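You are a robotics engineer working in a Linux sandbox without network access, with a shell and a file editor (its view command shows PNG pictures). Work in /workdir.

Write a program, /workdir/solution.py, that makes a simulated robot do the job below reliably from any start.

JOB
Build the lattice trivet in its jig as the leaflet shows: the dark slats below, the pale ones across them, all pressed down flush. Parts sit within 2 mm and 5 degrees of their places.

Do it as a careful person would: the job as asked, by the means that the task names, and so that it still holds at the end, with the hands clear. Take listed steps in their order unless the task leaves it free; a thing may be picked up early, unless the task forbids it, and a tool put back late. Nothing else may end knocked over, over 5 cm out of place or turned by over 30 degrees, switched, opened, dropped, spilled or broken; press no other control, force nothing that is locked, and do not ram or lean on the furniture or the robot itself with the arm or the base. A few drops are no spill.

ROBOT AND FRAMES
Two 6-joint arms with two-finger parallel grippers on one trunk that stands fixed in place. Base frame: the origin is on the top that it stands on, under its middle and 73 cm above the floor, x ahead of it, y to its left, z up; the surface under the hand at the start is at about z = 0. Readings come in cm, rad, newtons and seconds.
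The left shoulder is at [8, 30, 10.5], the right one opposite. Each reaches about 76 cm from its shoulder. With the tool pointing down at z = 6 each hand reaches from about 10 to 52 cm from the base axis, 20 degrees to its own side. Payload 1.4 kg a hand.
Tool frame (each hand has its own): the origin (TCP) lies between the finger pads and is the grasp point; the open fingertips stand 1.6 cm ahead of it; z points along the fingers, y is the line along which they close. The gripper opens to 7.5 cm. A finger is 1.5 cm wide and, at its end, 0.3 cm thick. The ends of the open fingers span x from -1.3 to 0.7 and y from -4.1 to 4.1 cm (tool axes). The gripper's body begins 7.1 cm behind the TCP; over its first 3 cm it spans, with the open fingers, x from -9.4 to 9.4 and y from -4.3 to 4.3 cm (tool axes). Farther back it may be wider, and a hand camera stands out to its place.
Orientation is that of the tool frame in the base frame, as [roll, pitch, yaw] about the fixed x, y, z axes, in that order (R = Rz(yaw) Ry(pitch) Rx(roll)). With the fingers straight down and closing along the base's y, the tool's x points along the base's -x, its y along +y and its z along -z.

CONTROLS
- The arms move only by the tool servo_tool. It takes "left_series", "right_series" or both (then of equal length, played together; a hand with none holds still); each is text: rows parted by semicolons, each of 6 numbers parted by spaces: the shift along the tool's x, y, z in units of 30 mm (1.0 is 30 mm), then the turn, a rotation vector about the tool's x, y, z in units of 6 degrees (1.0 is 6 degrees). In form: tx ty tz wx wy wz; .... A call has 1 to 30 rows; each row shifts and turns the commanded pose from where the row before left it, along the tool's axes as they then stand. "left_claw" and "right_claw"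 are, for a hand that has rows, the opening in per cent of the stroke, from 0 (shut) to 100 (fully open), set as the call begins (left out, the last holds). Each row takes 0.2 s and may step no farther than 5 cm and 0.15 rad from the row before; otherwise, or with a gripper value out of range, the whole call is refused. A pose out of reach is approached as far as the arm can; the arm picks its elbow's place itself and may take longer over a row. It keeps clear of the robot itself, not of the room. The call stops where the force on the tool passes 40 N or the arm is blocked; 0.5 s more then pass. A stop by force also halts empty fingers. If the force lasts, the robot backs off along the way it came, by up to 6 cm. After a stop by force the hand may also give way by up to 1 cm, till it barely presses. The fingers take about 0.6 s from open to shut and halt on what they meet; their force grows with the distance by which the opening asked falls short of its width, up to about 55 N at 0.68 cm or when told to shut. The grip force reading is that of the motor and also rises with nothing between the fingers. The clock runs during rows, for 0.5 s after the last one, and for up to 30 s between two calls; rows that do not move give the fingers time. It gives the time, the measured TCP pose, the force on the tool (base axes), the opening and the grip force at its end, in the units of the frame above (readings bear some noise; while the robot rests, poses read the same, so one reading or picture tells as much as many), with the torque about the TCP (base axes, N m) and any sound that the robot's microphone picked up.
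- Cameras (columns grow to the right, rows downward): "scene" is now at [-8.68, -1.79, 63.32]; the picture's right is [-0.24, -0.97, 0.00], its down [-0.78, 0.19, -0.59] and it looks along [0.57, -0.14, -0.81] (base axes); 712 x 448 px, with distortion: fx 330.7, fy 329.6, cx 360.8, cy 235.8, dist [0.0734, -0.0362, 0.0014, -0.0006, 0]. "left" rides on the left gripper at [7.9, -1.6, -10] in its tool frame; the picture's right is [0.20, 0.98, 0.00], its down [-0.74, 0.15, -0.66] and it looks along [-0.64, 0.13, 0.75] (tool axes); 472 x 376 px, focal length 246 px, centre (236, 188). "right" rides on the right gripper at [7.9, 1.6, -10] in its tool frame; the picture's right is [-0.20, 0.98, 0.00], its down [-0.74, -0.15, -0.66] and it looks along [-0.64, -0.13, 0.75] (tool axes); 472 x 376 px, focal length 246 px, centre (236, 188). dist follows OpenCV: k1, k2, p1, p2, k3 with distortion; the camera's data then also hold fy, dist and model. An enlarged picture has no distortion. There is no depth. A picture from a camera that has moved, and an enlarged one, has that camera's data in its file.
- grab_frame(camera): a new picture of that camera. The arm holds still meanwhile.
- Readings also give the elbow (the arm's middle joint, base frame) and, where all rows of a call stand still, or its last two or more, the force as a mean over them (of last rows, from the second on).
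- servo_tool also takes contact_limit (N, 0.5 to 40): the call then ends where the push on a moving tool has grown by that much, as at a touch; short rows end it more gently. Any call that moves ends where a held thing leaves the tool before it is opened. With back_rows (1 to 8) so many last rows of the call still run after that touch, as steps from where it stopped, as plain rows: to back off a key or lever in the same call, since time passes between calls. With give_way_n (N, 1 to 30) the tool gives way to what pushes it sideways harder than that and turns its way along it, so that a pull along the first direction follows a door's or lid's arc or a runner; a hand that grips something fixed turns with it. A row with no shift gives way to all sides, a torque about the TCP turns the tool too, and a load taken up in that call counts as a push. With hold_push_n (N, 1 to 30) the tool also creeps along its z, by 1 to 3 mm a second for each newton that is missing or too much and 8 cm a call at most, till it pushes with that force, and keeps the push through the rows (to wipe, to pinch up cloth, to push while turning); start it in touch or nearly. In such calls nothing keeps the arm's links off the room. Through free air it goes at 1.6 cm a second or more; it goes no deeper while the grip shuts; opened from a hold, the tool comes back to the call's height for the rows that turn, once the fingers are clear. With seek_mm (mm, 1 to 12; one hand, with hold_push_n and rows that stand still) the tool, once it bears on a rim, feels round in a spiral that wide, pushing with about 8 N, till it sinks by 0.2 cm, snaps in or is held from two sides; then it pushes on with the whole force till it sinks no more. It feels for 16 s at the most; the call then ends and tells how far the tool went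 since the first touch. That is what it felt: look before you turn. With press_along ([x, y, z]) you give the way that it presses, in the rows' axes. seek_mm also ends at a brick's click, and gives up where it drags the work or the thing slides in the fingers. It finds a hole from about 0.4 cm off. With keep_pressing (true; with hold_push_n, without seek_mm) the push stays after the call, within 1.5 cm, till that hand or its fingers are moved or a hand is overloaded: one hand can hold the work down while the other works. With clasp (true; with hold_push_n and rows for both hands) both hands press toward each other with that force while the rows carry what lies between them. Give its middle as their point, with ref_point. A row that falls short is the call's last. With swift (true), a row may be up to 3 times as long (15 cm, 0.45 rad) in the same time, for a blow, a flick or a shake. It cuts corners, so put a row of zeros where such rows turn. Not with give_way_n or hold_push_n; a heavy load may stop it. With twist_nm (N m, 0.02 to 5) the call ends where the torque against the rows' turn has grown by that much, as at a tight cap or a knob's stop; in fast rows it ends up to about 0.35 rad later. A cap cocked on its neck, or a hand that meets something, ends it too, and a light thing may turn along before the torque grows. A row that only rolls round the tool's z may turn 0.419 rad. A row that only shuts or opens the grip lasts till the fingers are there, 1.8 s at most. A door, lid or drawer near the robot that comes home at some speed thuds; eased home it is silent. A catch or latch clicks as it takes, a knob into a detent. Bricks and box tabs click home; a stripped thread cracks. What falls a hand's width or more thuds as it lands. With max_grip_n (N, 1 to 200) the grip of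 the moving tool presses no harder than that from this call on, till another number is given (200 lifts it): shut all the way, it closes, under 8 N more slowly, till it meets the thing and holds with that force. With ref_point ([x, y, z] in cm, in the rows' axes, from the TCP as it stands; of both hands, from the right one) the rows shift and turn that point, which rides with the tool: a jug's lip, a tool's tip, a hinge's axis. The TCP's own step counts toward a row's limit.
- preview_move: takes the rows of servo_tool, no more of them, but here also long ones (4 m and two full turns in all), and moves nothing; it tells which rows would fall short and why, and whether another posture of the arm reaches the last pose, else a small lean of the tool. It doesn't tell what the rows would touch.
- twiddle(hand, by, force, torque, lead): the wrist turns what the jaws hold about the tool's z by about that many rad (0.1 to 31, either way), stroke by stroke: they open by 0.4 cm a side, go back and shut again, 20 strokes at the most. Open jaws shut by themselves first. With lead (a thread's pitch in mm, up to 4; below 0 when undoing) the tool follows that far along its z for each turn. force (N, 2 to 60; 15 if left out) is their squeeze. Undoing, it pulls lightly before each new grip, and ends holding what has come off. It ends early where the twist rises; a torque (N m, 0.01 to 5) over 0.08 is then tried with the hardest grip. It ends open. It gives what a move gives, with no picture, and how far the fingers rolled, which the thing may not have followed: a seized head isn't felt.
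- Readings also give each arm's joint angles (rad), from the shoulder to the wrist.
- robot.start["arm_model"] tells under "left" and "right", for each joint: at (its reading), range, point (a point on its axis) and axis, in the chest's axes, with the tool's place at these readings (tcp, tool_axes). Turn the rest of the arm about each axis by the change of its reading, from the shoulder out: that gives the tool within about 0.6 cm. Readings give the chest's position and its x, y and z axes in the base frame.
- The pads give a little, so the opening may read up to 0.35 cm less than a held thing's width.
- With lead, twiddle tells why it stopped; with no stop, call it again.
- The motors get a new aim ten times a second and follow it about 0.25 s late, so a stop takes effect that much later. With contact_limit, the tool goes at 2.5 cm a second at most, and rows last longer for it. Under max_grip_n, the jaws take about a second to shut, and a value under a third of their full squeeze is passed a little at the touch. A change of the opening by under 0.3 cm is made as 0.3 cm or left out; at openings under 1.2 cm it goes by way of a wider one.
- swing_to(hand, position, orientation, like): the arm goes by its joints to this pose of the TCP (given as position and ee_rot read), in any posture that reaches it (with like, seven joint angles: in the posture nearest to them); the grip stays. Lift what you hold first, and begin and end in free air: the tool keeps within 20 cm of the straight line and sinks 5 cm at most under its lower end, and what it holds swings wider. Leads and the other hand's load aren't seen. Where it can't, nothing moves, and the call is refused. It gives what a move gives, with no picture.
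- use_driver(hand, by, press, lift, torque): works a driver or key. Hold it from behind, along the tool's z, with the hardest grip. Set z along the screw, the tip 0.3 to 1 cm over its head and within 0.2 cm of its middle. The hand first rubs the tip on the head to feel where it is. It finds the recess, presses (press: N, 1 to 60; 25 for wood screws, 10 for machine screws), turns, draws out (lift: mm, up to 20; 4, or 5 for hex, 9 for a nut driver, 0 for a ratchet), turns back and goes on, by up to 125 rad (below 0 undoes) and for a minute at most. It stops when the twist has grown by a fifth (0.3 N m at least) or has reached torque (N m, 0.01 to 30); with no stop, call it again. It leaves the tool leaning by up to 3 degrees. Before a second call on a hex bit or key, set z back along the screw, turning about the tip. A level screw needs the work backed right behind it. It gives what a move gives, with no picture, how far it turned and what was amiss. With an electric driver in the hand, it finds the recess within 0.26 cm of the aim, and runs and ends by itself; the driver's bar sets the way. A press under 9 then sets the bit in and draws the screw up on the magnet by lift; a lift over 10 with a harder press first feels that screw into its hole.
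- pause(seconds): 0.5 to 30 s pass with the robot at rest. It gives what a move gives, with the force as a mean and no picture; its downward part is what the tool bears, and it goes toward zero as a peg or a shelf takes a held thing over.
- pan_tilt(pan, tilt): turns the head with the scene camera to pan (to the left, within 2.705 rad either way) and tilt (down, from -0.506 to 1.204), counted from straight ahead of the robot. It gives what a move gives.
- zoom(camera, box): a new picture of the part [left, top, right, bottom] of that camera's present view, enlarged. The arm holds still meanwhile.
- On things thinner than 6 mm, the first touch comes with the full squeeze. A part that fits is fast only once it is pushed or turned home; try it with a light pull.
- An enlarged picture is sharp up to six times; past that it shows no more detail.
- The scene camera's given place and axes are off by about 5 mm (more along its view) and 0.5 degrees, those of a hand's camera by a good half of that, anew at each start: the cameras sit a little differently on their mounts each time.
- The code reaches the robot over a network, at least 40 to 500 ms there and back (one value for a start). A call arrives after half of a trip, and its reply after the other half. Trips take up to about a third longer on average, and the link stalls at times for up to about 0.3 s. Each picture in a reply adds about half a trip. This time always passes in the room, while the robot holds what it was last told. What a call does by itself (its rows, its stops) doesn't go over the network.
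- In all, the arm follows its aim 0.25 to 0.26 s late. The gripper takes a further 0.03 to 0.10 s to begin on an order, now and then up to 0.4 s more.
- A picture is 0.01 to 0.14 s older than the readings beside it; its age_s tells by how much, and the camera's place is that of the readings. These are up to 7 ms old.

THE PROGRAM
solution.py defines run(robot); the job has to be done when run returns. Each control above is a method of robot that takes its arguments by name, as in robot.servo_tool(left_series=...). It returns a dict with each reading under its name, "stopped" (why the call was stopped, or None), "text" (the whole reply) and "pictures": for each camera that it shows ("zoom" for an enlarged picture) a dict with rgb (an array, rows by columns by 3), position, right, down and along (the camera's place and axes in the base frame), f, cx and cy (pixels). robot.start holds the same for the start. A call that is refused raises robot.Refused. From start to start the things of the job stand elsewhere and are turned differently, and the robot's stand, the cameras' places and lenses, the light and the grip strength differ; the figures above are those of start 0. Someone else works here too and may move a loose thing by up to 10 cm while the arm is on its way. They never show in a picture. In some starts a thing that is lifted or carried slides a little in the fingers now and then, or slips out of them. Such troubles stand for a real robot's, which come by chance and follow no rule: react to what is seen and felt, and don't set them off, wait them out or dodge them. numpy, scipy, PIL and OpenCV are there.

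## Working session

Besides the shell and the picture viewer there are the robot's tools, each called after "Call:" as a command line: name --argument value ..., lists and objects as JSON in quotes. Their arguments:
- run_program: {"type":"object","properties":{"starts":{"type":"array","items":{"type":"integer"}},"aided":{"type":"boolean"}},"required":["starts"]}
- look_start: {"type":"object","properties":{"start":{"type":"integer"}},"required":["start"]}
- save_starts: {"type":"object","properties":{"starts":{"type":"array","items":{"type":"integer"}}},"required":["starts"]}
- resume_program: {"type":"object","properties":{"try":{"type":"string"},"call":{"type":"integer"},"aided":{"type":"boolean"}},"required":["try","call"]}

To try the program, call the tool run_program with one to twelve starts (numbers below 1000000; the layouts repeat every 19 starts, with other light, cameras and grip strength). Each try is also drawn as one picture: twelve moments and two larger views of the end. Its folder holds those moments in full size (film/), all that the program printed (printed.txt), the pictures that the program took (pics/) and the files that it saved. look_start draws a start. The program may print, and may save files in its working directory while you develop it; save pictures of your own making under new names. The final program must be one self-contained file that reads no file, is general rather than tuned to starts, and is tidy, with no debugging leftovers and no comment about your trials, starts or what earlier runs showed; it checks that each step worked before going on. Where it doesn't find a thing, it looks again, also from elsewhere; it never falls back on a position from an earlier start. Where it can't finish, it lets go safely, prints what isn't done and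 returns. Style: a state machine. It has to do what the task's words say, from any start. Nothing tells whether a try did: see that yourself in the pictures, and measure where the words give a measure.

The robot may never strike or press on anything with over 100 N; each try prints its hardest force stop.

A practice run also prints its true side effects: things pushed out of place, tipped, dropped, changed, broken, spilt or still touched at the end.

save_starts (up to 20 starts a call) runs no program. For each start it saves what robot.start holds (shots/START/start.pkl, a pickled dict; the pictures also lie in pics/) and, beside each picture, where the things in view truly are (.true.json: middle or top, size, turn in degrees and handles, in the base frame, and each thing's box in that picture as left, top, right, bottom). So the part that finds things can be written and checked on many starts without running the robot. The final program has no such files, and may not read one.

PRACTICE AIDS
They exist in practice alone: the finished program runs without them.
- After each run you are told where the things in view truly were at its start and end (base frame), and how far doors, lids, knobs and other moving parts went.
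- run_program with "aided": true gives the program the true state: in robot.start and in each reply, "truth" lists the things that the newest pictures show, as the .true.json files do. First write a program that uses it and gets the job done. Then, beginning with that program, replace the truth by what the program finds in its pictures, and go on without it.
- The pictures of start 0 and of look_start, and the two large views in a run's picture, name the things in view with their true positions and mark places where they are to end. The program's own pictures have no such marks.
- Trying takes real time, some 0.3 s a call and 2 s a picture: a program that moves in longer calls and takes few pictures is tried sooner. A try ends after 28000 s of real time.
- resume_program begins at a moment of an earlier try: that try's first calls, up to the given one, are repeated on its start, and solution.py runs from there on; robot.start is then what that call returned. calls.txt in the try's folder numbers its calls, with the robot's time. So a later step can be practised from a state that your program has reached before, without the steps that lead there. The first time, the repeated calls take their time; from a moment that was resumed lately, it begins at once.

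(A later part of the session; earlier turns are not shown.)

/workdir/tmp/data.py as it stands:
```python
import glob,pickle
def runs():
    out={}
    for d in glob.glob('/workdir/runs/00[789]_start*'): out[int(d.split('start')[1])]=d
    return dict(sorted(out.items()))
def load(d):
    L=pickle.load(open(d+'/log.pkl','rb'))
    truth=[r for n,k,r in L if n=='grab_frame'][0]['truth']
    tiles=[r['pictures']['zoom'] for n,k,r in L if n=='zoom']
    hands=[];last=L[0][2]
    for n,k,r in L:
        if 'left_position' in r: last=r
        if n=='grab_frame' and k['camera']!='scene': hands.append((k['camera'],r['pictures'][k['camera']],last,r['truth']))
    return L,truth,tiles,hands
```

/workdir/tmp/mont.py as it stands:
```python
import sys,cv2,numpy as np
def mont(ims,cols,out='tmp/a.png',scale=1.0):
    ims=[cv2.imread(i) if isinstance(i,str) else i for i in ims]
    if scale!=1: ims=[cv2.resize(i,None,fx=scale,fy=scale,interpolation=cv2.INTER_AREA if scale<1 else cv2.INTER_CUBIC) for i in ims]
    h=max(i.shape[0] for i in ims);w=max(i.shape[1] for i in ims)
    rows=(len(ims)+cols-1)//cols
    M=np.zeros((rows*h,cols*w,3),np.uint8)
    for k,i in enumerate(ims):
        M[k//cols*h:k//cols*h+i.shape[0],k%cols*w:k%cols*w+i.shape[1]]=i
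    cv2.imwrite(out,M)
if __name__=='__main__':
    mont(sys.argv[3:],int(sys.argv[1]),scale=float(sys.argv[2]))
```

```bash
cd /workdir; cat src/60_job.py src/90_rec.py
```

```text
# --------------------------------------------------------- the state machine

PATIENCE = 25


class Job:
    """Each state is a method that does one step, checks it and returns the next state."""

    def __init__(self, robot):
        self.robot, self.head = robot, Head(robot)
        self.arms = [Arm(robot, 'left'), Arm(robot, 'right')]
        self.random = np.random.default_rng(0)
        self.jig, self.furniture, self.loose, self.seated = None, [], [], []
        self.arm = self.plan = None
        self.surveyed = False
        self.setbacks = self.failures = 0

    def run(self):
        state = self.unfold
        while state:
            dbg(self, '>', state.__name__)  #D
            try:
                state = state()
            except (Trouble, self.robot.Refused) as trouble:
                print('Setback in state %s: %s' % (state.__name__, trouble))
                dbg(self, 'TROUBLE', trouble)  #D
                self.setbacks += 1
                self.failures += 1
                state = self.recover if self.setbacks < PATIENCE else self.give_up if state != self.give_up else None
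        missing = [slot.kind.name for slot in SLOTS if slot not in self.seated]
        print('Not done, still to be set: ' + ', '.join(missing) if missing else 'The trivet is built.')

    # What is known.

    def things(self, but=None):
        return without(assembly(self.seated, self.jig) + self.furniture + self.loose, but)

    def next_slots(self):
        """The empty slots of the leaflet's earliest unfinished step."""
        empty = [slot for slot in SLOTS if slot not in self.seated]
        return [slot for slot in empty if slot.step == empty[0].step]

    def unseen(self):
        """The kinds of the slats that are neither seated, nor in a hand, nor known to lie somewhere."""
        kinds = [slot.kind for slot in SLOTS if slot not in self.seated]
        for slat in self.loose + [arm.load for arm in self.arms if arm.load]:
            if slat.shape in kinds:
                kinds.remove(slat.shape)
        return kinds

    def is_astray(self, slat):
        """Whether a slat lies on the jig or on another slat."""
        below = [Thing(JIG, self.jig)] + [s for s in without(self.loose, slat) if s.pose[2, 3] < slat.pose[2, 3] - 0.3]
        line = apply(slat.pose, np.linspace(-0.48, 0.48, 40)[:, None] * slat.shape.length * EX)
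        return (ground_under(line, below) > 0).any()

    def other(self, arm):
        return without(self.arms, arm)[0]

    def jitter(self):
        """A random cost that grows with each failure in a row, so that another way gets its turn."""
        return self.random.uniform(0, min(self.failures, 4) * 0.7)

    # Small steps shared by the states.

    def park(self, arm):
        if abs(arm.aim - PARKED).max() > 0.1:
            other = self.other(arm)
            things = (self.things() if self.jig is not None else []) + other.as_things(other.joints, other.gap)
            if other.load:
                things.append(Thing(other.load.shape, other.tool @ other.load.pose))
            arm.travel(PARKED, things)

    def take_turn(self, arm):
        self.park(self.other(arm))
        self.arm, self.surveyed = arm, False
        return arm

    def grasp(self, arm, slat):
        """Shuts the fingers on a slat that lies between them."""
        held = inv(arm.tool) @ slat.pose
        quarter = quarter_turns(-held[2, :3])
        arm.set_gap(0)
        dbg(self, 'gap', arm.gap, 'held', held[:3, 3])  #D
        if not -0.4 < arm.gap - width(quarter) < 0.15:
            raise Trouble('the fingers did not close on the %s as they should' % slat.shape.name)
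        along = unit(held[:3, 0] * [1, 0, 1])
        across = EY * np.sign(held[1, 1 + quarter % 2])
        R = np.c_[along, np.cross(across, along), across] if quarter % 2 else np.c_[along, across, np.cross(along, across)]
        arm.load = Thing(slat.shape, pose(held[:3, 3] * [1, 0, 1], R))

    def regard_load(self, arm):
        """Looks how the slat sits in the hand; returns the view and the slat's pose."""
        view, kind = arm.look(), arm.load.shape
        fit = fit_held(view, Thing(kind, arm.tool @ arm.load.pose), arm.tool)
        dbg(self, 'held q %.2f/%d' % (fit.quality, fit.count), vd(arm.tool @ arm.load.pose, fit.pose), view=view, things=[Thing(kind, fit.pose)])  #D
        if fit.quality < GOOD_HELD:
            raise Trouble('the %s is not seen in the %s hand' % (kind.name, arm.name))
        arm.load = Thing(kind, inv(arm.tool) @ fit.pose)
        return view, Thing(kind, fit.pose)

    def regard_jig(self, view, guess, slat, reach):
        """The jig's pose as this hand's camera sees it."""
        fit = fit_jig(view, guess, reach, seated=self.seated, others=[slat] + self.loose,
                      spread=(0.5, 0.5, 0.3, 0.01, 0.01, 0.03), keep=1)
        dbg(self, 'jig q %.2f/%d' % (fit.quality, fit.count), fit.pose is not None and vd(self.jig, fit.pose), view=view, things=fit.pose is not None and assembly(self.seated, fit.pose) + [slat])  #D
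        if fit.quality < GOOD_JIG:
            raise Trouble('the jig is not where it was')
        return fit.pose

    def let_go(self, arm, gap):
        """Opens the fingers without pressing, and lifts the hand off."""
        arm.follow([arm.joints], gap, rest=3)
        arm.load = None
        arm.slide_to(pose(EZ * 2.5) @ arm.tool)

    # The states.

    def unfold(self):
        for arm in self.arms:
            arm.follow([arm.raised(arm.aim, 5), PARKED])
        return self.survey

    def survey(self):
        """With both arms out of the way, finds everything anew with the head camera."""
        for arm in self.arms:
            self.park(arm)
        for pan in np.roll(Head.PANS, -(self.failures // 3)):
            view = self.head.look(float(pan))
            fit = find_jig(view, self.seated)
            if fit.quality > GOOD_JIG:
                break
        else:
            raise Trouble('the jig is not to be seen')
        jig = self.head.level(view, fit.pose)
        dbg(self, 'survey jig q %.2f' % fit.quality, self.jig is not None and vd(self.jig, jig))  #D
        self.jig = jig if self.jig is None or jig[:3, 0] @ self.jig[:3, 0] > 0 else jig @ HALF_TURN
        self.furniture, self.loose = find_boards(view, self.jig) + find_leaflet(view, self.jig), []
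        self.inspect(view)
        self.loose += find_slats(view, self.unseen(), jig_colour(view, self.jig), self.things())
        dbg(self, 'survey', len(self.furniture), len(self.seated), [(s.shape.name, s.pose[:3, 3], attitude(s.pose)) for s in self.loose], view=view, things=self.things())  #D
        self.surveyed = True
        return self.calibrate

    def inspect(self, view):
        """Checks the slats of the upper layer; those that do not sit flush count as loose again."""
        for slot in [s for s in self.seated if s.kind.look == self.seated[-1].kind.look]:
            fit = fit_slot(view, slot, self.jig, assembly(without(self.seated, slot), self.jig))
            dbg(self, 'inspect', SLOTS.index(slot), 'q %.2f' % fit.quality, fit.pose is not None and end_offsets(slot.kind, fit.pose, self.jig @ slot.pose).ravel())  #D
            if not is_seated(fit, slot, self.jig):
                print('A %s does not sit in its place.' % slot.kind.name)
                self.seated.remove(slot)
                if fit.quality > GOOD_SLAT:
                    self.loose.append(Thing(slot.kind, fit.pose))

    def calibrate(self):
        """Each hand looks at the jig from several sides, to learn where its readings put it wrong."""
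        for arm in self.arms:
            if len(arm.sightings) >= 4:
                continue
            for q in calibration_postures(self.take_turn(arm), self.jig, self.things()):
                arm.travel(q, self.things(), OPEN)
                view = arm.look()
                reach, turns = (2.5, (-2, 0, 2)) if arm.sightings else (5, (-6, -3, 0, 3, 6))
                fit = fit_jig(view, self.jig, reach, np.array(turns) * DEG, others=self.loose)
                dbg(self, 'calib q %.2f' % fit.quality, fit.pose is not None and vd(view.camera, self.jig @ inv(fit.pose) @ view.camera))  #D
                if fit.quality > GOOD_JIG:
                    arm.reference = jig_colour(view, fit.pose)
                    arm.calibrate(self.jig @ inv(fit.pose) @ view.camera)
            if len(arm.sightings) < 4:
                arm.sightings.clear()
                raise Trouble('the %s hand does not see the jig' % arm.name)
        return self.choose

    def choose(self):
        """Decides which slat is taken next, by which hand and how."""
        for arm in self.arms:
            if arm.load:
                self.take_turn(arm)
                return self.deliver
        slots = self.next_slots()
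        if not self.surveyed and (not slots or slots[0].step == 3):
            return self.survey
        if not slots:
            return None
        astray = sorted(filter(self.is_astray, self.loose), key=lambda slat: slat.pose[2, 3])
        slats = astray[-1:] or [slat for slat in self.loose if slat.shape is slots[0].kind]
        if not slats:
            return self.search if self.surveyed else self.survey
        picks = [pick._replace(cost=pick.cost + self.jitter())
                 for slat in slats for arm in self.arms for pick in pick_ups(arm, slat, self.things(slat))]
        upright = [pick for pick in picks if attitude(pick.slat.pose) == 0]
        fixed = assembly(self.seated, self.jig) + self.furniture
        self.plan = (cheapest(upright, lambda pick: best_seat(
            pick.arm, pick.grip, [s for s in slots if s.kind is pick.slat.shape], self.jig, fixed)[0])
            or cheapest(upright, lambda pick: 0) or self.pick_for_handover(picks) or cheapest(picks, lambda pick: 0))
        if self.plan:
            dbg(self, 'plan', self.plan.arm.name, self.plan.slat.shape.name, 'att', attitude(self.plan.slat.pose), 'cost %.1f' % self.plan.cost, 'grip', self.plan.grip[:3, 3], self.plan.grip[:3, 2], self.plan.opening)  #D
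            return self.pick
        for slat in slats:
            self.plan = plan_drag(self.arms, slat, self.things(slat))
            if self.plan:
                return self.drag
        raise Trouble('no hand can get at the %s' % slats[0].shape.name)

    def receiving_grips(self, taker, kind):
        slots = [slot for slot in self.next_slots() if slot.kind is kind]
        direct = slots and seating_grips(taker, slots, self.jig, assembly(self.seated, self.jig) + self.furniture)
        return direct + [(cost + 6, grip) for cost, grip in grips(kind, 0, (1.2,))]

    def pick_for_handover(self, picks):
        """The best of the picks that leaves the other hand room to take the slat over."""
        options = {}
        for pick in sorted(picks, key=lambda p: p.cost + 0.5 * abs(abs(p.grip[0, 3]) - 5))[:30]:
            taker, kind = self.other(pick.arm), pick.slat.shape
            if taker not in options:
                options[taker] = self.receiving_grips(taker, kind)
            if plan_handover(pick.arm, Thing(kind, inv(pick.grip)), taker, options[taker], self.things(), self.random):
                return pick
        return None

    def search(self):
        """Looks with the hand cameras for a slat that the head camera does not show."""
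        kind = self.next_slots()[0].kind
        for arm in self.arms:
            for q in search_postures(self.take_turn(arm), self.things()):
                arm.travel(q, self.things(), OPEN)
                self.loose += find_slats(arm.look(), self.unseen(), arm.reference, self.things())
                if any(slat.shape is kind for slat in self.loose):
                    return self.choose
        self.setbacks += 5
        raise Trouble('a %s is nowhere to be seen' % kind.name)

    def look_from_above(self, arm, slat, grip):
        """Brings the hand over a lying slat and returns the slat's pose as its camera sees it."""
        arm.travel(arm.raised(arm.joints_for(slat.pose @ grip), STAND_OFF), self.things(), OPEN)
        view = arm.look()
        fit = fit_lying(view, slat, self.things(slat))
        dbg(self, 'lying q %.2f/%d' % (fit.quality, fit.count), fit.pose is not None and vd(slat.pose, fit.pose), view=view, things=[Thing(slat.shape, fit.pose)])  #D
        if fit.quality < GOOD_SLAT or abs(end_offsets(slat.shape, fit.pose, slat.pose)).max() > 1.5:
            raise Trouble('the %s is not where it was' % slat.shape.name)
        return fit.pose

    def pick(self):
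        _, arm, slat, grip, opening = self.plan
        seen = self.look_from_above(self.take_turn(arm), slat, grip)
        goal = seen @ grip
        above = pose(EZ * 1.8) @ goal
        arm.slide_to(above, opening)
        arm.settle(above, [EZ * TIP], 0.12)
        arm.slide_to(goal)
        if abs(arm.tool[2, 3] - goal[2, 3]) > 0.15:
            arm.settle(goal, [EZ * TIP], 0.04, rounds=1)
        dbg(self, 'at grasp', arm.tool[:3, 3] - goal[:3, 3], vd(goal, arm.tool))  #D
        if arm.tool[2, 3] > goal[2, 3] + 0.4:
            raise Trouble('the fingers did not get down beside the %s' % slat.shape.name)
        self.grasp(arm, Thing(slat.shape, seen))
        self.loose = without(self.loose, slat)
        arm.slide_to(pose(EZ * 3) @ goal)
        return self.deliver

    def deliver(self):
        """Decides what becomes of the slat in the hand."""
        arm = self.arm
        slots = [slot for slot in self.next_slots() if slot.kind is arm.load.shape]
        if not slots or any(map(self.is_astray, self.loose)):
            return self.lay_down
        if arm.quarter:
            return self.hand_over
        _, *self.plan = best_seat(arm, inv(arm.load.pose), slots, self.jig, self.things(), least=0.02)
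        return self.seat if _ < np.inf else self.lay_down

    def hand_over(self):
        """Turns a slat upright by passing it to the other hand, which takes it from its upper side."""
        giver, taker, things = self.arm, self.other(self.arm), self.things()
        kind = giver.load.shape
        plan = plan_handover(giver, giver.load, taker, self.receiving_grips(taker, kind), things, self.random)
        if not plan:
            self.failures += 1
            return self.lay_down
        giver.travel(giver.joints_for(plan.place @ inv(giver.load.pose)), things)
        before = giver.load.pose
        _, slat = self.regard_load(giver)
        if abs(to_vector(inv(giver.load.pose) @ before) * [1, 1, 1, 5, 5, 5]).max() > 0.7:
            return self.hand_over
        in_the_way = giver.as_things(giver.joints, giver.gap)
        taker.travel(taker.joints_for(slat.pose @ plan.grip @ pose(-EZ * STAND_OFF)), things + in_the_way + [slat], OPEN)
        view = taker.look()
        guesses = view.search(kind, [slat.pose], view.across_view(1.8, 0.15), in_the_way)
        fit = best_fit(view.refine(kind, T, [0.6, 0.6, 0.4, 0.02, 0.02, 0.03], in_the_way) for T in guesses)
        dbg(self, 'offered q %.2f/%d' % (fit.quality, fit.count), fit.pose is not None and vd(slat.pose, fit.pose), view=view, things=[Thing(kind, fit.pose), Thing(kind, slat.pose)][:1] + in_the_way)  #D
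        if fit.quality < GOOD_HELD:
            raise Trouble('the %s hand does not see the %s held out to it' % (taker.name, kind.name))
        goal = fit.pose @ plan.grip
        taker.slide_to(goal @ pose(-EZ * 2), RECEIVE)
        taker.slide_to(goal)
        taker.settle(goal, [EZ * TIP], 0.1, rounds=2)
        dbg(self, 'at take', vd(goal, taker.tool))  #D
        self.grasp(taker, Thing(kind, fit.pose))
        gap, giver.load, self.arm = giver.gap + 1.6, None, taker
        giver.set_gap(gap)
        giver.slide_to(giver.tool @ pose(-EZ * STAND_OFF))
        self.park(giver)
        self.regard_load(taker)
        return self.deliver

    def seat(self):
        """Lines the slat up over its slot by the hand camera and presses it down; tries again if it sticks."""
        arm, (slot, place) = self.arm, self.plan
        hover = 0.9 if slot.kind.look == 'dark' else 2.6
        ends = np.outer([-0.5, 0.5], EX * slot.kind.length)

        def tool_for(height):
            return pose(EZ * height) @ jig @ place @ inv(arm.load.pose)

        def look(reach):
            view, slat = self.regard_load(arm)
            seen = self.regard_jig(view, jig, slat, reach)
            dbg(self, '   ERR', end_offsets(slot.kind, slat.pose, seen @ place).ravel(), 'lead', (arm.aim - arm.joints) / DEG, 'F', arm.force)  #D
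            return seen, end_offsets(slot.kind, slat.pose, seen @ place)

        jig = self.jig
        arm.travel(arm.raised(arm.joints_for(tool_for(hover)), 4.5 - hover), self.things())
        jig, _ = look(2.5)
        for attempt in range(4):
            if stance_cost(arm, inv(jig @ inv(self.jig)) @ tool_for(0), self.things(), THICK, least=0.02) == np.inf:
                return self.deliver if attempt == 0 else self.lay_down
            arm.slide_to(tool_for(hover))
            arm.settle(tool_for(hover), apply(arm.load.pose, ends), 0.15, rounds=1)
            jig, _ = look(0.8)
            arm.settle(tool_for(hover), apply(arm.load.pose, ends), 0.07, rounds=6)
            dbg(self, '   settled', end_offsets(slot.kind, arm.tool @ arm.load.pose, jig @ place).ravel())  #D
            arm.slide_to(tool_for(-0.8), step=0.35)
            if attempt and arm.tool[2, 3] > tool_for(0.25)[2, 3]:
                arm.seek()
            jig, offsets = look(0.8)
            if offsets[:, 2].mean() < 0.25 and abs(offsets[:, :2]).max() < 0.3:
                self.let_go(arm, RELEASE)
                self.plan = slot, jig
                return self.verify
            arm.slide_to(pose(EZ * (hover + 1.5 - offsets[:, 2].mean())) @ arm.tool)
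        self.setbacks += 1
        self.failures += 1
        return self.lay_down

    def verify(self):
        """Looks whether the slat stayed in its place when the hand let go."""
        arm, (slot, jig) = self.arm, self.plan
        arm.follow([arm.raised(arm.aim, 3)], OPEN, rest=3)
        view = arm.look()
        self.seated.append(slot)
        jig = self.regard_jig(view, jig, Thing(slot.kind, pose(-EZ * 50)), 0.8)
        fit = fit_slot(view, slot, jig, assembly(self.seated[:-1], jig))
        dbg(self, 'verify', SLOTS.index(slot), 'q %.2f' % fit.quality, fit.pose is not None and end_offsets(slot.kind, fit.pose, jig @ slot.pose).ravel(), view=view, things=[Thing(slot.kind, fit.pose)])  #D
        if not is_seated(fit, slot, jig):
            raise Trouble('the %s does not seem to sit flush' % slot.kind.name)
        self.failures = 0
        return self.choose

    def lay_down(self):
        """Puts the slat on free ground, where a hand that can seat it can take it up."""
        arm, things = self.arm, self.things()
        kind, quarter = arm.load.shape, arm.quarter
        slots = [slot for slot in self.next_slots() if slot.kind is kind]
        next_grips = [(cost + self.jitter(), taker, grip) for taker in self.arms if slots and not quarter
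                      for cost, grip in seating_grips(taker, slots, self.jig, things)[:10]]
        place = plan_lay(arm, things, next_grips)
        if place is None:
            place = plan_lay(arm, things)
        if place is None:
            raise Trouble('there is no room to put the %s down' % kind.name)
        dbg(self, 'lay at', place[:3, 3], heading(place) / DEG)  #D
        arm.travel(arm.raised(arm.joints_for(place @ inv(arm.load.pose)), 3), things)
        self.regard_load(arm)
        arm.slide_to(pose(-EZ * 0.4) @ place @ inv(arm.load.pose), step=0.5)
        self.let_go(arm, width(quarter) + 1.5)
        self.loose.append(Thing(kind, place))
        return self.choose

    def drag(self):
        """Draws a slat that lies too close to something into the open, with the fingertips on its top."""
        arm, slat, touch, shift = self.plan
        dbg(self, 'drag', arm.name, shift, touch[:3, 3])  #D
        goal = self.look_from_above(self.take_turn(arm), slat, touch) @ touch
        arm.slide_to(pose(EZ * 0.8) @ goal, 0)
        arm.settle(pose(EZ * 0.8) @ goal, [EZ * TIP], 0.1)
        pressed = pose(-EZ * 0.9) @ goal
        arm.slide_to(pressed, step=0.4)
        dbg(self, 'pressed', arm.tool[:3, 3] - goal[:3, 3], arm.force)  #D
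        start = arm.tool_at(arm.aim)
        count = int(np.linalg.norm(shift) / 0.4)
        arm.follow(arm.joints_for(pose(shift * k / count) @ start) for k in range(count + 1))
        dbg(self, 'dragged', arm.tool[:3, 3] - goal[:3, 3], arm.force)  #D
        arm.slide_to(pose(EZ * 3) @ arm.tool)
        self.loose = without(self.loose, slat) + [Thing(slat.shape, pose(shift) @ slat.pose)]
        self.setbacks += 1
        return self.survey

    def recover(self):
        """Feels what the hands still hold and draws them back from where they stand."""
        reply = self.robot.pause(seconds=1)
        for arm in self.arms:
            arm.take(reply)
            if arm.load and not -0.4 < arm.gap - width(arm.quarter) < 0.15:
                arm.load = None
        for arm in sorted(self.arms, key=lambda a: bool(a.load)):
            if abs(arm.aim - PARKED).max() > 0.1:
                if not arm.load:
                    arm.follow([arm.joints], min(arm.gap + 1.2, OPEN), rest=3)
                    arm.follow([arm.joints_for(arm.tool @ pose(-EZ * back)) for back in (1, 2, 3)])
                elif arm.tool[2, 3] < 10:
                    arm.follow([arm.raised(arm.joints, height) for height in (1, 2, 3)])
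        return self.survey

    def give_up(self):
        """Puts down what the hands hold and moves them clear."""
        for arm in self.arms:
            if arm.load:
                self.take_turn(arm)
                self.lay_down()
        for arm in self.arms:
            self.park(arm)
        return None


def run(robot):
    robot = Rec(robot)  #D
    try:  #D
        Job(robot).run()  #D
    finally:  #D
        robot.save()  #D
    return  #D
    Job(robot).run()

import pickle, time
np.set_printoptions(precision=2,suppress=True,linewidth=250)
class Rec:
    def __init__(s,robot): s.r=robot;s.log=[('start',{},robot.start)];s.Refused=robot.Refused;s.start=robot.start;s.n=0;s.notes=[];s.out=open('debug.txt','w');s.t0=time.time()
    def __getattr__(s,n):
        def f(**k):
            r=getattr(s.r,n)(**k); s.n+=1; s.log.append((n,k,r))
            if r.get('stopped') or any('reach' in x or 'sound' in x or 'hear' in x for x in r): print(s.n,'REPLY',[l for l in r['text'].split('\n') if not l.startswith(('left_','right_','chest','head'))],file=s.out)
            return r
        return f
    def save(s): pickle.dump(s.log,open('log.pkl','wb'));pickle.dump(s.notes,open('notes.pkl','wb'));s.out.close()
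def vd(A,B):
    d=to_vector(inv(A)@B); d[3:]/=DEG; return d
NAMES={JIG:'JIG',BOARD:'BOARD',LEAFLET:'LEAFLET',LONG_DARK:'LONG_DARK',SHORT_DARK:'SHORT_DARK',LONG_PALE:'LONG_PALE',SHORT_PALE:'SHORT_PALE'}
def dbg(job,*a,view=None,things=None):
    R=job.robot
    if a[0]=='>': a=a+('t %.0f cpu %.0f'%(time.time()-R.t0,time.process_time()),)
    print(R.n,*[str(x).replace('array','') for x in a],file=R.out,flush=True)
    if view is not None:
        things=[t for t in things or [] if t.pose is not None]
        R.notes.append(dict(n=R.n,tag=a[0],camera=view.camera,hidden=np.packbits(view.hidden),things=[(NAMES.get(t.shape),t.pose) for t in things],jig=job.jig,seated=[SLOTS.index(s) for s in job.seated],
            loose=[(NAMES[t.shape],t.pose) for t in job.loose],furniture=[(NAMES[t.shape],t.pose) for t in job.furniture],tools=[x.tool for x in job.arms],loads=[x.load and x.load.pose for x in job.arms]))
```

```bash
cd /workdir; cat tmp/dev.py; cat tmp/show.py; ls runs exp tmp
```

```text
import glob,sys,pickle,time
sys.path.insert(0,'/workdir/tmp')
for _f in sorted(glob.glob('/workdir/src/[0-8]*.py')): exec(compile(open(_f).read(),_f,'exec'))
from mont import mont
import data
np.set_printoptions(precision=2,suppress=True,linewidth=200)
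KIND={'long walnut slat':LONG_DARK,'short walnut slat':SHORT_DARK,'long maple slat':LONG_PALE,'short maple slat':SHORT_PALE}
def draw(view,things,scale=2,im=None,occl=True):
    if im is None: im=cv2.resize(np.clip(view.rgb,0,255).astype(np.uint8)[...,::-1],None,fx=scale,fy=scale,interpolation=cv2.INTER_CUBIC)
    for t in things:
        l=view.outline(t.shape,t.pose,[o for o in things if o is not t] if occl else [])
        for p,c in zip(l.pixels,l.cues):
            col=(0,255,0) if c[1] else (255,0,0) if c[0] else (0,255,255) if c[2] else (255,0,255)
            cv2.circle(im,tuple(np.round(((p+.5)*scale-.5)*16).astype(int)),14,col,-1,cv2.LINE_AA,4)
    return im
def vd(A,B):
    d=to_vector(inv(A)@B); d[3:]/=DEG; return d
def world(l):
    W=pickle.load(open('/workdir/tmp/worlds.pkl','rb'))
    T=[Thing(globals()[n],p) for n,p in W[l][0]]
    return T[0].pose,[t for t in T if not isinstance(t.shape,Slat)],[t for t in T if isinstance(t.shape,Slat)]
def topdown(things,text='',k=3.2,extra=()):
    im=np.full((int(66*k),int(130*k),3),225,np.uint8)
    P=lambda X:np.c_[(68-X[:,1])*k,(64-X[:,0])*k]
    for t in FIXTURES+list(things):
        for b in t.shape.boxes:
            c=apply(t.pose,np.array(list(itertools.product(*b.T))))
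            col={'robot':(90,90,90),'jig':(90,190,220),'board':(190,160,130),'leaflet':(255,255,255),'dark':(20,40,100),'pale':(0,150,0)}.get(t.shape.look,(0,0,0))
            if isinstance(t.shape,Slat) and attitude(t.pose): col=(0,0,255) if attitude(t.pose)%2 else (255,0,255)
            cv2.fillConvexPoly(im,cv2.convexHull((P(c)*16).astype(np.int32)),col,cv2.LINE_AA,4)
    for X,col in extra:
        for p in P(X): cv2.circle(im,tuple(int(a) for a in p),1,col,-1)
    cv2.putText(im,text,(4,16),0,.55,(0,0,0),2);cv2.rectangle(im,(0,0),im.shape[1::-1],(0,0,0),1)
    return im
def notes(d):
    d=glob.glob('/workdir/runs/'+d+'*')[0] if not d.startswith('/') else d
    return pickle.load(open(d+'/log.pkl','rb')),pickle.load(open(d+'/notes.pkl','rb'))
def T_(l): return [Thing(globals()[n],p) for n,p in l if n]
def view_of(L,N):
    n=N['n'];name,k,r=L[n]
    if name=='zoom':
        tiles=[]
        while L[n][0]=='zoom': tiles.insert(0,L[n][2]['pictures']['zoom']);n-=1
        v=stitch(tiles,N['camera']) if len(tiles)>1 or True else View(tiles[0],N['camera'])
    else:
        while L[n][0]!='grab_frame': n-=1
        v=View(L[n][2]['pictures'][L[n][1]['camera']],N['camera'])
    if v.hidden.size<=len(N['hidden'])*8<v.hidden.size+8: v.hidden=np.unpackbits(N['hidden'])[:v.hidden.size].reshape(v.hidden.shape)
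    return v
def scatter(x,y,c=None,title='',w=300,h=260):
    im=np.full((h,w,3),255,np.uint8);x=np.array(x);y=np.array(y)
    sx=max(abs(x).max(),1e-6)*1.05;sy=max(abs(y).max(),1e-6)*1.05
    cv2.line(im,(w//2,0),(w//2,h),(200,200,200));cv2.line(im,(0,h//2),(w,h//2),(200,200,200))
    for i,(a,b) in enumerate(zip(x,y)): cv2.circle(im,(int(w/2*(1+a/sx)),int(h/2*(1-b/sy))),2,(200,0,0) if c is None or c[i]>0 else (0,0,200),-1)
    cv2.putText(im,'%s x%.2f y%.2f'%(title,sx,sy),(3,14),0,.42,(0,0,0),1);cv2.rectangle(im,(0,0),(w,h),(0,0,0));return im
exec(open('/workdir/tmp/dev.py').read())
# show.py run cols scale n[:tagprefix] ...
L,NN=notes(sys.argv[1]);ims=[]
for a in sys.argv[4:]:
    n,_,tag=a.partition(':')
    N=[N for N in NN if N['n']==int(n) and N['tag'].startswith(tag.rstrip('!'))][-1]
    v=view_of(L,N);im=draw(v,[] if tag.endswith('!') else T_(N['things']),float(sys.argv[3]))
    cv2.putText(im,'%d %s'%(N['n'],N['tag']),(5,20),0,.7,(0,255,255),2);ims.append(im)
mont(ims,int(sys.argv[2]))
exp:
base.py
e1.py
e2.py
e3.py
e4.py
e5.py
e6.py
e7.py
e8.py
kin.py
vis.py

runs:
002_start1
003_start1
004_start1
005_start1
005_start4
006_start1
007_start19
007_start20
007_start21
007_start22
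008_start23
008_start24
008_start25
008_start26
008_start27
008_start28
008_start29
008_start30
008_start31
008_start32
008_start33
008_start34
009_start35
009_start36
009_start37
010_start3
010_start4
011_start4
012_start4
012_start5
013_start4
013_start5
014_start4
015_start13
015_start4

tmp:
a.png
b.png
cal.pkl
data.py
dev.py
fing.pkl
m0.png
m12.png
m18.png
m6.png
meas.py
mont.py
o1
o1.txt
o2
o2.txt
show.py
stitched.pkl
t.py
t10.py
t11.py
t12.py
t13.py
t14.py
t15.py
t2.py
t3.py
t4.py
t5.py
t6.py
t7.py
t8.py
t9.py
worlds.pkl
```

```bash
cd /workdir; cut -c1-220 runs/015_start4/debug.txt | head -120
```

```text
0 > unfold t 0 cpu 0
2 > survey t 4 cpu 0
10 survey jig q 0.74 False
10 survey 3 0 [('long dark slat', ([37.34, 35.83,  2.01]), 0), ('long dark slat', ([47.72, 26.18,  2.02]), 0), ('long pale slat', ([ 38.67, -17.28,   2.02]), 0), ('short dark slat', ([48.39, 30.08,  2.01]), 0), ('short d
10 > calibrate t 20 cpu 10
13 calib q 0.77 [-0.01  0.26  0.42  0.39 -0.49 -0.83]
15 calib q 0.75 [-0.08  0.    0.06 -0.31 -0.42  0.18]
17 calib q 0.77 [-0.12 -0.04  0.14  0.35 -0.29 -0.02]
20 calib q 0.76 [-0.2  -0.09 -0.2   0.07 -0.1   0.07]
22 calib q 0.82 [ 0.2   0.06  0.03  0.21 -0.23 -0.18]
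27 calib q 0.71 [-1.49  0.14 -0.06  2.49 -0.48 -1.96]
29 calib q 0.70 [ 0.03 -0.07  0.06 -0.2   0.44  0.14]
31 calib q 0.72 [ 0.19 -0.    0.19  0.33 -0.34  0.06]
34 calib q 0.72 [ 0.11  0.02 -0.25  0.06  0.25  0.1 ]
36 calib q 0.75 [-0.1  -0.02  0.05  0.07  0.01 -0.02]
36 > choose t 72 cpu 15
36 plan left long dark slat att 0 cost 1.1 grip [ 2.49 -0.    1.53] [-0.05  0.   -1.  ] 2.7
36 > pick t 72 cpu 16
40 lying q 0.77/132 [ 0.27 -0.08 -0.01 -0.64 -0.55 -0.29]
42 at grasp [-0.16 -0.09 -0.02] [ 0.15 -0.1   0.02 -0.06 -0.01  0.1 ]
43 gap 1.1 held [-2.56  0.1   1.64]
44 > deliver t 85 cpu 16
44 > seat t 85 cpu 16
46 held q 0.70/42 [ 0.02  0.01 -0.17 -0.16  0.02  0.3 ]
46 jig q 0.75/337 [-0.04  0.13 -0.02  0.12  0.14 -0.33]
46    ERR [ 0.22 -0.35  4.43  0.22 -0.04  4.55] lead [ 0.18  0.04  0.25 -0.36 -0.2   0.  ] F [-1.8  1.3 -0.5]
48 held q 0.60/43 [ 0.01  0.   -0.02 -0.16  0.01  0.05]
48 jig q 0.73/300 [-0.08  0.15 -0.02  0.1   0.11 -0.29]
48    ERR [ 0.05 -0.01  0.7   0.05  0.05  0.74] lead [ 0.13 -0.02 -0.   -0.14 -0.29 -0.23] F [ 1.2 -0.1  1. ]
49    settled [ 0.01 -0.02  0.86  0.01  0.    0.9 ]
51 held q 0.56/43 [0.02 0.01 0.01 0.02 0.   0.1 ]
51 jig q 0.72/297 [-0.03  0.11 -0.04  0.1   0.16 -0.26]
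51    ERR [-0.19  0.02  0.15 -0.19 -0.04  0.01] lead [ 0.02  0.52  1.09 -1.22 -0.35 -0.19] F [0.6 0.5 2.5]
53 > verify t 98 cpu 17
55 jig q 0.71/449 [-0.03  0.08 -0.02  0.08  0.09 -0.25]
55 verify 1 q 0.62 [-0.12  0.04  0.59 -0.13  0.04  0.33]
55 TROUBLE the long dark slat does not seem to sit flush
55 > recover t 99 cpu 17
58 > survey t 102 cpu 17
68 survey jig q 0.66 [-0. -0.  0.  0.  0.  0.]
68 inspect 1 q 0.69 [-0.27  0.    0.48 -0.28  0.08  0.14]
68 survey 3 0 [('long dark slat', ([36.44,  3.35,  4.81]), 0), ('long dark slat', ([47.71, 26.18,  2.02]), 0), ('short dark slat', ([32.89, 26.27,  2.01]), 0), ('long pale slat', ([ 38.68, -17.28,   2.01]), 0), ('short d
68 > calibrate t 122 cpu 29
68 > choose t 122 cpu 29
68 plan left long dark slat att 0 cost 1.5 grip [ 2.49 -0.    1.53] [-0.05  0.   -1.  ] 2.7
68 > pick t 123 cpu 29
71 lying q 0.66/114 [ 0.11  0.09  0.02  0.04  0.71 -0.56]
74 at grasp [0.05 0.01 0.12] [-0.    0.05 -0.12 -0.36 -0.26  0.4 ]
75 gap 1.09 held [-2.39 -0.04  1.78]
76 > deliver t 135 cpu 30
76 > seat t 135 cpu 30
78 held q 0.71/44 [ 0.05  0.02 -0.14 -0.01  0.02  0.36]
78 jig q 0.76/344 [-0.01  0.07 -0.02  0.06  0.08 -0.17]
78    ERR [ 0.12 -0.15  4.38  0.12  0.11  4.42] lead [ 0.05  0.11 -0.12 -0.04 -0.02 -0.13] F [0.3 0.5 0.7]
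80 held q 0.65/45 [-0.01 -0.   -0.06 -0.07  0.01  0.  ]
80 jig q 0.71/310 [-0.03  0.1  -0.03  0.06  0.07 -0.25]
80    ERR [ 0.04 -0.14  1.1   0.04 -0.02  1.05] lead [ 0.11  0.37 -0.01 -0.16 -0.08 -0.32] F [ 0.2 -1.1  0.4]
86    settled [-0.18 -0.14  1.42 -0.18 -0.14  1.31]
88 held q 0.55/45 [-0.01 -0.   -0.01 -0.05  0.01 -0.07]
88 jig q 0.74/304 [ 0.02  0.08 -0.06  0.08  0.17 -0.15]
88    ERR [-0.2  -0.14  0.45 -0.2  -0.18  0.33] lead [-0.06  1.07  1.28 -1.31 -0.32 -0.25] F [ 3.2 -3.9  7.3]
91 held q 0.64/45 [ 0.    0.    0.01 -0.03  0.   -0.04]
91 jig q 0.73/301 [ 0.08  0.05 -0.02  0.03  0.22 -0.05]
91    ERR [-0.14  0.13  0.97 -0.14  0.07  0.94] lead [-0.12  0.16 -0.12 -0.06 -0.12 -0.24] F [ 0.8 -1.   0.1]
95    settled [-0.01 -0.05  0.9  -0.01 -0.02  0.87]
97 held q 0.62/43 [ 0.01  0.01  0.02  0.03  0.   -0.02]
97 jig q 0.74/295 [ 0.04  0.07 -0.02  0.05  0.1  -0.14]
97    ERR [ 0.06 -0.02 -0.03  0.06 -0.01 -0.14] lead [-0.08  0.32  0.21 -0.59 -0.04 -0.1 ] F [ 1.6 -1.7  2.2]
99 > verify t 161 cpu 31
101 jig q 0.75/444 [-0.01  0.11  0.01  0.09  0.16 -0.23]
101 verify 1 q 0.62 [0.39 0.04 0.36 0.39 0.06 0.52]
101 TROUBLE the long dark slat does not seem to sit flush
101 > recover t 162 cpu 31
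104 > survey t 164 cpu 31
114 survey jig q 0.74 [ 0. -0.  0.  0.  0. -0.]
114 inspect 1 q 0.71 [ 0.   -0.    0.04  0.   -0.01 -0.  ]
114 survey 3 1 [('long dark slat', ([47.72, 26.18,  2.02]), 0), ('short dark slat', ([32.9 , 26.28,  2.01]), 0), ('long pale slat', ([ 38.67, -17.28,   2.01]), 0), ('short dark slat', ([48.4 , 30.08,  2.01]), 0), ('long 
114 > calibrate t 185 cpu 43
114 > choose t 185 cpu 43
114 plan left long dark slat att 0 cost 1.7 grip [ 2.49 -0.    1.53] [-0.05  0.   -1.  ] 2.7
114 > pick t 185 cpu 43
116 lying q 0.72/131 [ 0.22 -0.09 -0.05 -0.42 -0.29 -0.21]
119 at grasp [ 0.02  0.03 -0.03] [-0.01  0.03  0.03 -0.14 -0.11  0.03]
120 gap 1.1 held [-2.39 -0.03  1.63]
121 > deliver t 197 cpu 43
121 > seat t 197 cpu 43
123 held q 0.71/43 [ 0.05  0.02 -0.1  -0.06  0.01  0.11]
123 jig q 0.73/378 [-0.02  0.14 -0.02  0.07  0.06 -0.35]
123    ERR [ 0.15 -0.31  4.41  0.15 -0.05  4.45] lead [ 0.06  0.15 -0.23  0.21 -0.17 -0.18] F [-1.4  1.1  0.7]
126 held q 0.58/43 [ 0.02  0.01 -0.03 -0.03  0.   -0.01]
126 jig q 0.70/323 [-0.06  0.13  0.01 -0.06  0.22 -0.29]
126    ERR [ 0.06  0.08  0.72  0.06 -0.01  0.72] lead [ 0.23 -0.27 -0.17 -0.07 -0.13 -0.12] F [ 5.  -4.2  1.4]
131    settled [-0.03 -0.02  0.99 -0.03  0.    1.  ]
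133 held q 0.61/43 [ 0.01  0.01 -0.04  0.    0.01  0.12]
133 jig q 0.68/315 [-0.04  0.13 -0.05  0.12  0.23 -0.35]
133    ERR [-0.03  0.03  0.12 -0.03  0.01  0.02] lead [ 0.03  0.5   0.71 -1.12 -0.22 -0.22] F [ 1.7 -0.8  4.1]
135 > verify t 216 cpu 44
137 jig q 0.71/476 [-0.    0.1  -0.04 -0.04  0.08 -0.31]
137 verify 0 q 0.63 [0.36 0.06 0.42 0.36 0.04 0.57]
137 TROUBLE the long dark slat does not seem to sit flush
137 > recover t 217 cpu 44
140 > survey t 220 cpu 44
150 survey jig q 0.73 [0.17 0.05 0.   0.   0.   0.01]
150 inspect 1 q 0.58 [-0.   -0.01  0.   -0.    0.   -0.01]
150 inspect 0 q 0.72 [-0.05 -0.02 -0.02 -0.05 -0.01  0.03]
150 survey 3 2 [('short dark slat', ([32.84, 26.44,  2.01]), 0), ('short dark slat', ([48.35, 30.23,  2.01]), 0), ('long pale slat', ([ 38.63, -17.11,   2.01]), 0), ('long pale slat', ([ 38.38, -28.01,   2.01]), 0), ('lo
150 > calibrate t 243 cpu 56
150 > choose t 243 cpu 56
150 plan left short dark slat att 0 cost 1.4 grip [-1.5  -0.    1.57] [-0.17  0.   -0.98] 2.7
150 > pick t 244 cpu 57
153 lying q 0.73/77 [-0.14  0.09 -0.05 -0.39  0.03 -0.33]
155 at grasp [-0.11 -0.09  0.11] [-0.13 -0.08 -0.09 -0.12  0.05  0.24]
156 gap 1.1 held [1.87 0.07 1.38]
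157 > deliver t 261 cpu 57
157 > seat t 261 cpu 57
159 held q 0.65/44 [-0.06  0.02  0.04  0.03 -0.   -0.03]
159 jig q 0.75/367 [-0.31  0.02  0.    0.07  0.24 -0.32]
159    ERR [0.53 0.38 4.5  0.53 0.44 4.53] lead [ 0.05  1.1  -1.59  0.35  0.29  0.01] F [-2.2  1.5 -0.7]
162 held q 0.56/44 [ 0.03  0.01  0.03 -0.03 -0.   -0.02]
162 jig q 0.75/301 [-0.31  0.09  0.01  0.09  0.27 -0.29]
```

View /workdir/start0/pics/000_scene.png

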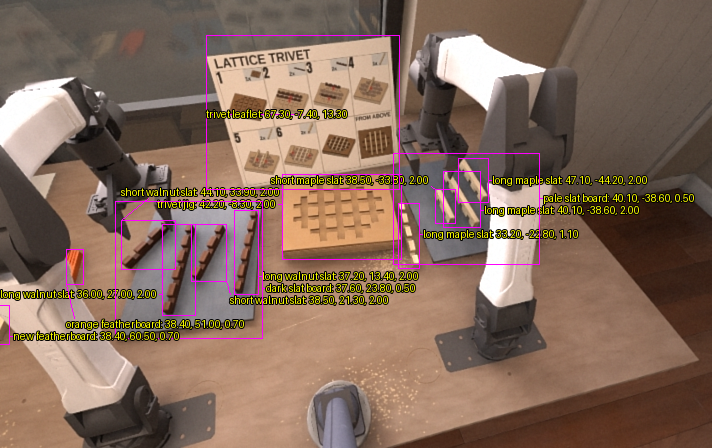

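```bash
cd /workdir; grep -E "ERR|settled|verify|inspect|plan |TROUBLE|REPLY" runs/015_start4/debug.txt | cut -c1-200 | sed -n 24,110p
```

```text
126    ERR [ 0.06  0.08  0.72  0.06 -0.01  0.72] lead [ 0.23 -0.27 -0.17 -0.07 -0.13 -0.12] F [ 5.  -4.2  1.4]
131    settled [-0.03 -0.02  0.99 -0.03  0.    1.  ]
133    ERR [-0.03  0.03  0.12 -0.03  0.01  0.02] lead [ 0.03  0.5   0.71 -1.12 -0.22 -0.22] F [ 1.7 -0.8  4.1]
135 > verify t 216 cpu 44
137 verify 0 q 0.63 [0.36 0.06 0.42 0.36 0.04 0.57]
137 TROUBLE the long dark slat does not seem to sit flush
150 inspect 1 q 0.58 [-0.   -0.01  0.   -0.    0.   -0.01]
150 inspect 0 q 0.72 [-0.05 -0.02 -0.02 -0.05 -0.01  0.03]
150 plan left short dark slat att 0 cost 1.4 grip [-1.5  -0.    1.57] [-0.17  0.   -0.98] 2.7
159    ERR [0.53 0.38 4.5  0.53 0.44 4.53] lead [ 0.05  1.1  -1.59  0.35  0.29  0.01] F [-2.2  1.5 -0.7]
162    ERR [ 0.09 -0.08  0.7   0.09 -0.06  0.84] lead [ 0.14 -0.14  0.27 -0.68 -0.19 -0.28] F [ 0.6  0.1 -0.1]
164    settled [-0.03  0.    0.89 -0.03  0.01  0.87]
166    ERR [-0.03 -0.    0.44 -0.03  0.02  0.33] lead [ 0.08  0.8   0.86 -1.56 -0.46 -0.29] F [ 1.9 -0.7  4.6]
169    ERR [-0.01  0.01  1.29 -0.01 -0.    1.27] lead [ 0.    0.62 -0.34  0.   -0.69 -0.08] F [-0.3  0.8  0.1]
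175    settled [-0.05 -0.    1.1  -0.05  0.01  1.08]
177    ERR [-0.    0.06  0.09 -0.    0.04  0.04] lead [ 0.02  0.54  0.89 -1.61  0.09 -0.18] F [ 2.4 -2.9  4.9]
179 > verify t 296 cpu 58
181 verify 3 q 0.64 [0.22 0.07 0.3  0.22 0.07 0.43]
181 TROUBLE the short dark slat does not seem to sit flush
194 inspect 1 q 0.58 [ 0.   -0.01  0.    0.    0.   -0.02]
194 inspect 0 q 0.72 [-0.05 -0.02 -0.02 -0.05 -0.    0.03]
194 inspect 3 q 0.60 [-0.04  0.   -0.05 -0.04  0.01 -0.08]
194 plan left short dark slat att 0 cost 2.1 grip [-2.47  0.    1.77] [ 0.17  0.   -0.98] 2.7
202    ERR [-0.45 -0.2   4.3  -0.45  0.02  4.19] lead [ 0.08  0.52 -1.19  0.44 -0.19 -0.43] F [ 1.6 -1.2 -0.2]
204    ERR [-0.1   0.04  0.93 -0.1   0.07  0.86] lead [ 0.16  0.02 -0.21 -0.29 -0.25 -0.39] F [-0.2  0.  -0.2]
205    settled [-0.04  0.02  0.85 -0.04  0.04  0.77]
207    ERR [ 0.02 -0.02  0.    0.02 -0.07  0.06] lead [ 0.14  0.26  0.99 -1.63 -0.43 -0.35] F [ 5.4 -3.4  5.3]
209 > verify t 358 cpu 72
211 verify 2 q 0.61 [0.32 0.07 0.32 0.32 0.07 0.43]
211 TROUBLE the short dark slat does not seem to sit flush
224 inspect 1 q 0.58 [-0.    0.05  0.08 -0.    0.05  0.05]
224 inspect 0 q 0.61 [-0.05 -0.01 -0.02 -0.05 -0.01  0.01]
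224 inspect 3 q 0.59 [-0.04 -0.   -0.06 -0.04  0.   -0.07]
224 inspect 2 q 0.72 [-0.02  0.   -0.01 -0.02 -0.   -0.  ]
224 plan right long pale slat att 0 cost 2.2 grip [ 4.35 -0.    1.93] [-0.05  0.   -1.  ] 2.7
233    ERR [ 0.06  0.03  4.52  0.05 -0.11  4.39] lead [ 0.21 -0.06 -0.42 -0.09  0.34 -0.01] F [1.9 2.4 0.7]
235    ERR [-0.09 -0.06  3.07 -0.09 -0.15  2.96] lead [ 0.12 -0.25  0.56 -0.66  0.19 -0.13] F [-2.2 -2.6 -1.9]
237    settled [-0.04 -0.03  2.46 -0.04 -0.    2.41]
239    ERR [ 0.07 -0.05  0.24  0.07 -0.01  0.23] lead [ 0.07 -0.01  1.67 -1.77 -0.03 -0.07] F [0.  1.  3.5]
241 > verify t 426 cpu 87
243 verify 4 q 0.61 [ 0.31 -0.09  0.56  0.31 -0.04  0.56]
243 TROUBLE the long pale slat does not seem to sit flush
256 inspect 4 q 0.69 [ 0.43 -0.02  0.54  0.43  0.1   0.65]
256 plan right long pale slat att 0 cost 4.0 grip [ 4.56 -0.    1.79] [-0.41  0.   -0.91] 2.7
264 TROUBLE the fingers did not close on the long pale slat as they should
277 inspect 1 q 0.58 [-0.03  0.06  0.09 -0.03  0.02  0.06]
277 inspect 0 q 0.62 [-0.    0.06  0.11 -0.    0.02  0.05]
277 inspect 3 q 0.55 [-0.05  0.05  0.11 -0.05  0.04  0.09]
277 inspect 2 q 0.66 [0.01 0.05 0.11 0.01 0.04 0.08]
277 plan left long pale slat att 0 cost 3.3 grip [-4.35  0.    1.93] [ 0.05  0.   -1.  ] 2.7
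284 TROUBLE the fingers did not close on the long pale slat as they should
297 inspect 1 q 0.57 [-0.02  0.06  0.09 -0.03  0.03  0.06]
297 inspect 0 q 0.61 [-0.    0.06  0.11 -0.    0.02  0.05]
297 inspect 3 q 0.55 [-0.05  0.06  0.11 -0.05  0.05  0.11]
297 inspect 2 q 0.67 [0.01 0.05 0.11 0.01 0.04 0.08]
297 plan right long pale slat att 0 cost 3.7 grip [-4.35  0.    1.93] [ 0.05  0.   -1.  ] 2.7
305 TROUBLE the fingers did not close on the long pale slat as they should
318 inspect 1 q 0.58 [-0.02  0.05  0.08 -0.02  0.03  0.06]
318 inspect 0 q 0.62 [-0.    0.05  0.1  -0.    0.04  0.07]
318 inspect 3 q 0.56 [-0.04 -0.01  0.01 -0.04 -0.01 -0.02]
318 inspect 2 q 0.66 [0.01 0.05 0.11 0.01 0.05 0.09]
318 plan left long pale slat att 0 cost 3.9 grip [-4.51  0.    1.99] [ 0.29  0.   -0.96] 2.7
328 TROUBLE the fingers did not close on the long pale slat as they should
341 inspect 1 q 0.57 [-0.02  0.04  0.07 -0.02  0.03  0.06]
341 inspect 0 q 0.62 [-0.01  0.06  0.1  -0.01  0.04  0.07]
341 inspect 3 q 0.56 [-0.04 -0.07 -0.09 -0.04 -0.06 -0.12]
341 inspect 2 q 0.67 [ 0.02 -0.    0.05  0.02 -0.    0.02]
341 plan left long pale slat att 0 cost 3.6 grip [-4.28  0.    1.94] [-0.09  0.   -1.  ] 2.7
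348 TROUBLE the fingers did not close on the long pale slat as they should
361 inspect 1 q 0.57 [-0.02  0.04  0.08 -0.02  0.03  0.06]
361 inspect 0 q 0.62 [-0.    0.05  0.1  -0.    0.04  0.07]
361 inspect 3 q 0.56 [-0.04 -0.01  0.01 -0.04 -0.   -0.02]
361 inspect 2 q 0.66 [0.01 0.05 0.12 0.01 0.05 0.09]
361 plan right long pale slat att 0 cost 3.4 grip [-4.35  0.    1.93] [ 0.05  0.   -1.  ] 2.7
368 TROUBLE the fingers did not close on the long pale slat as they should
381 inspect 1 q 0.57 [-0.03  0.03  0.06 -0.03  0.05  0.08]
381 inspect 0 q 0.62 [-0.    0.04  0.08 -0.    0.04  0.08]
381 inspect 3 q 0.54 [-0.05 -0.01  0.   -0.05 -0.    0.  ]
381 inspect 2 q 0.69 [0.01 0.05 0.09 0.01 0.04 0.09]
381 plan right long pale slat att 0 cost 3.9 grip [-4.35  0.    1.93] [ 0.05  0.   -1.  ] 2.7
392 TROUBLE the fingers did not close on the long pale slat as they should
405 inspect 1 q 0.57 [-0.03  0.03  0.06 -0.03  0.05  0.08]
405 inspect 0 q 0.62 [-0.    0.04  0.08 -0.    0.04  0.08]
405 inspect 3 q 0.54 [-0.05 -0.01  0.01 -0.05  0.   -0.  ]
405 inspect 2 q 0.69 [0.01 0.04 0.09 0.01 0.04 0.08]
405 plan left long pale slat att 0 cost 3.6 grip [-4.43  0.    1.97] [ 0.17  0.   -0.98] 2.7
412 TROUBLE the fingers did not close on the long pale slat as they should
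```

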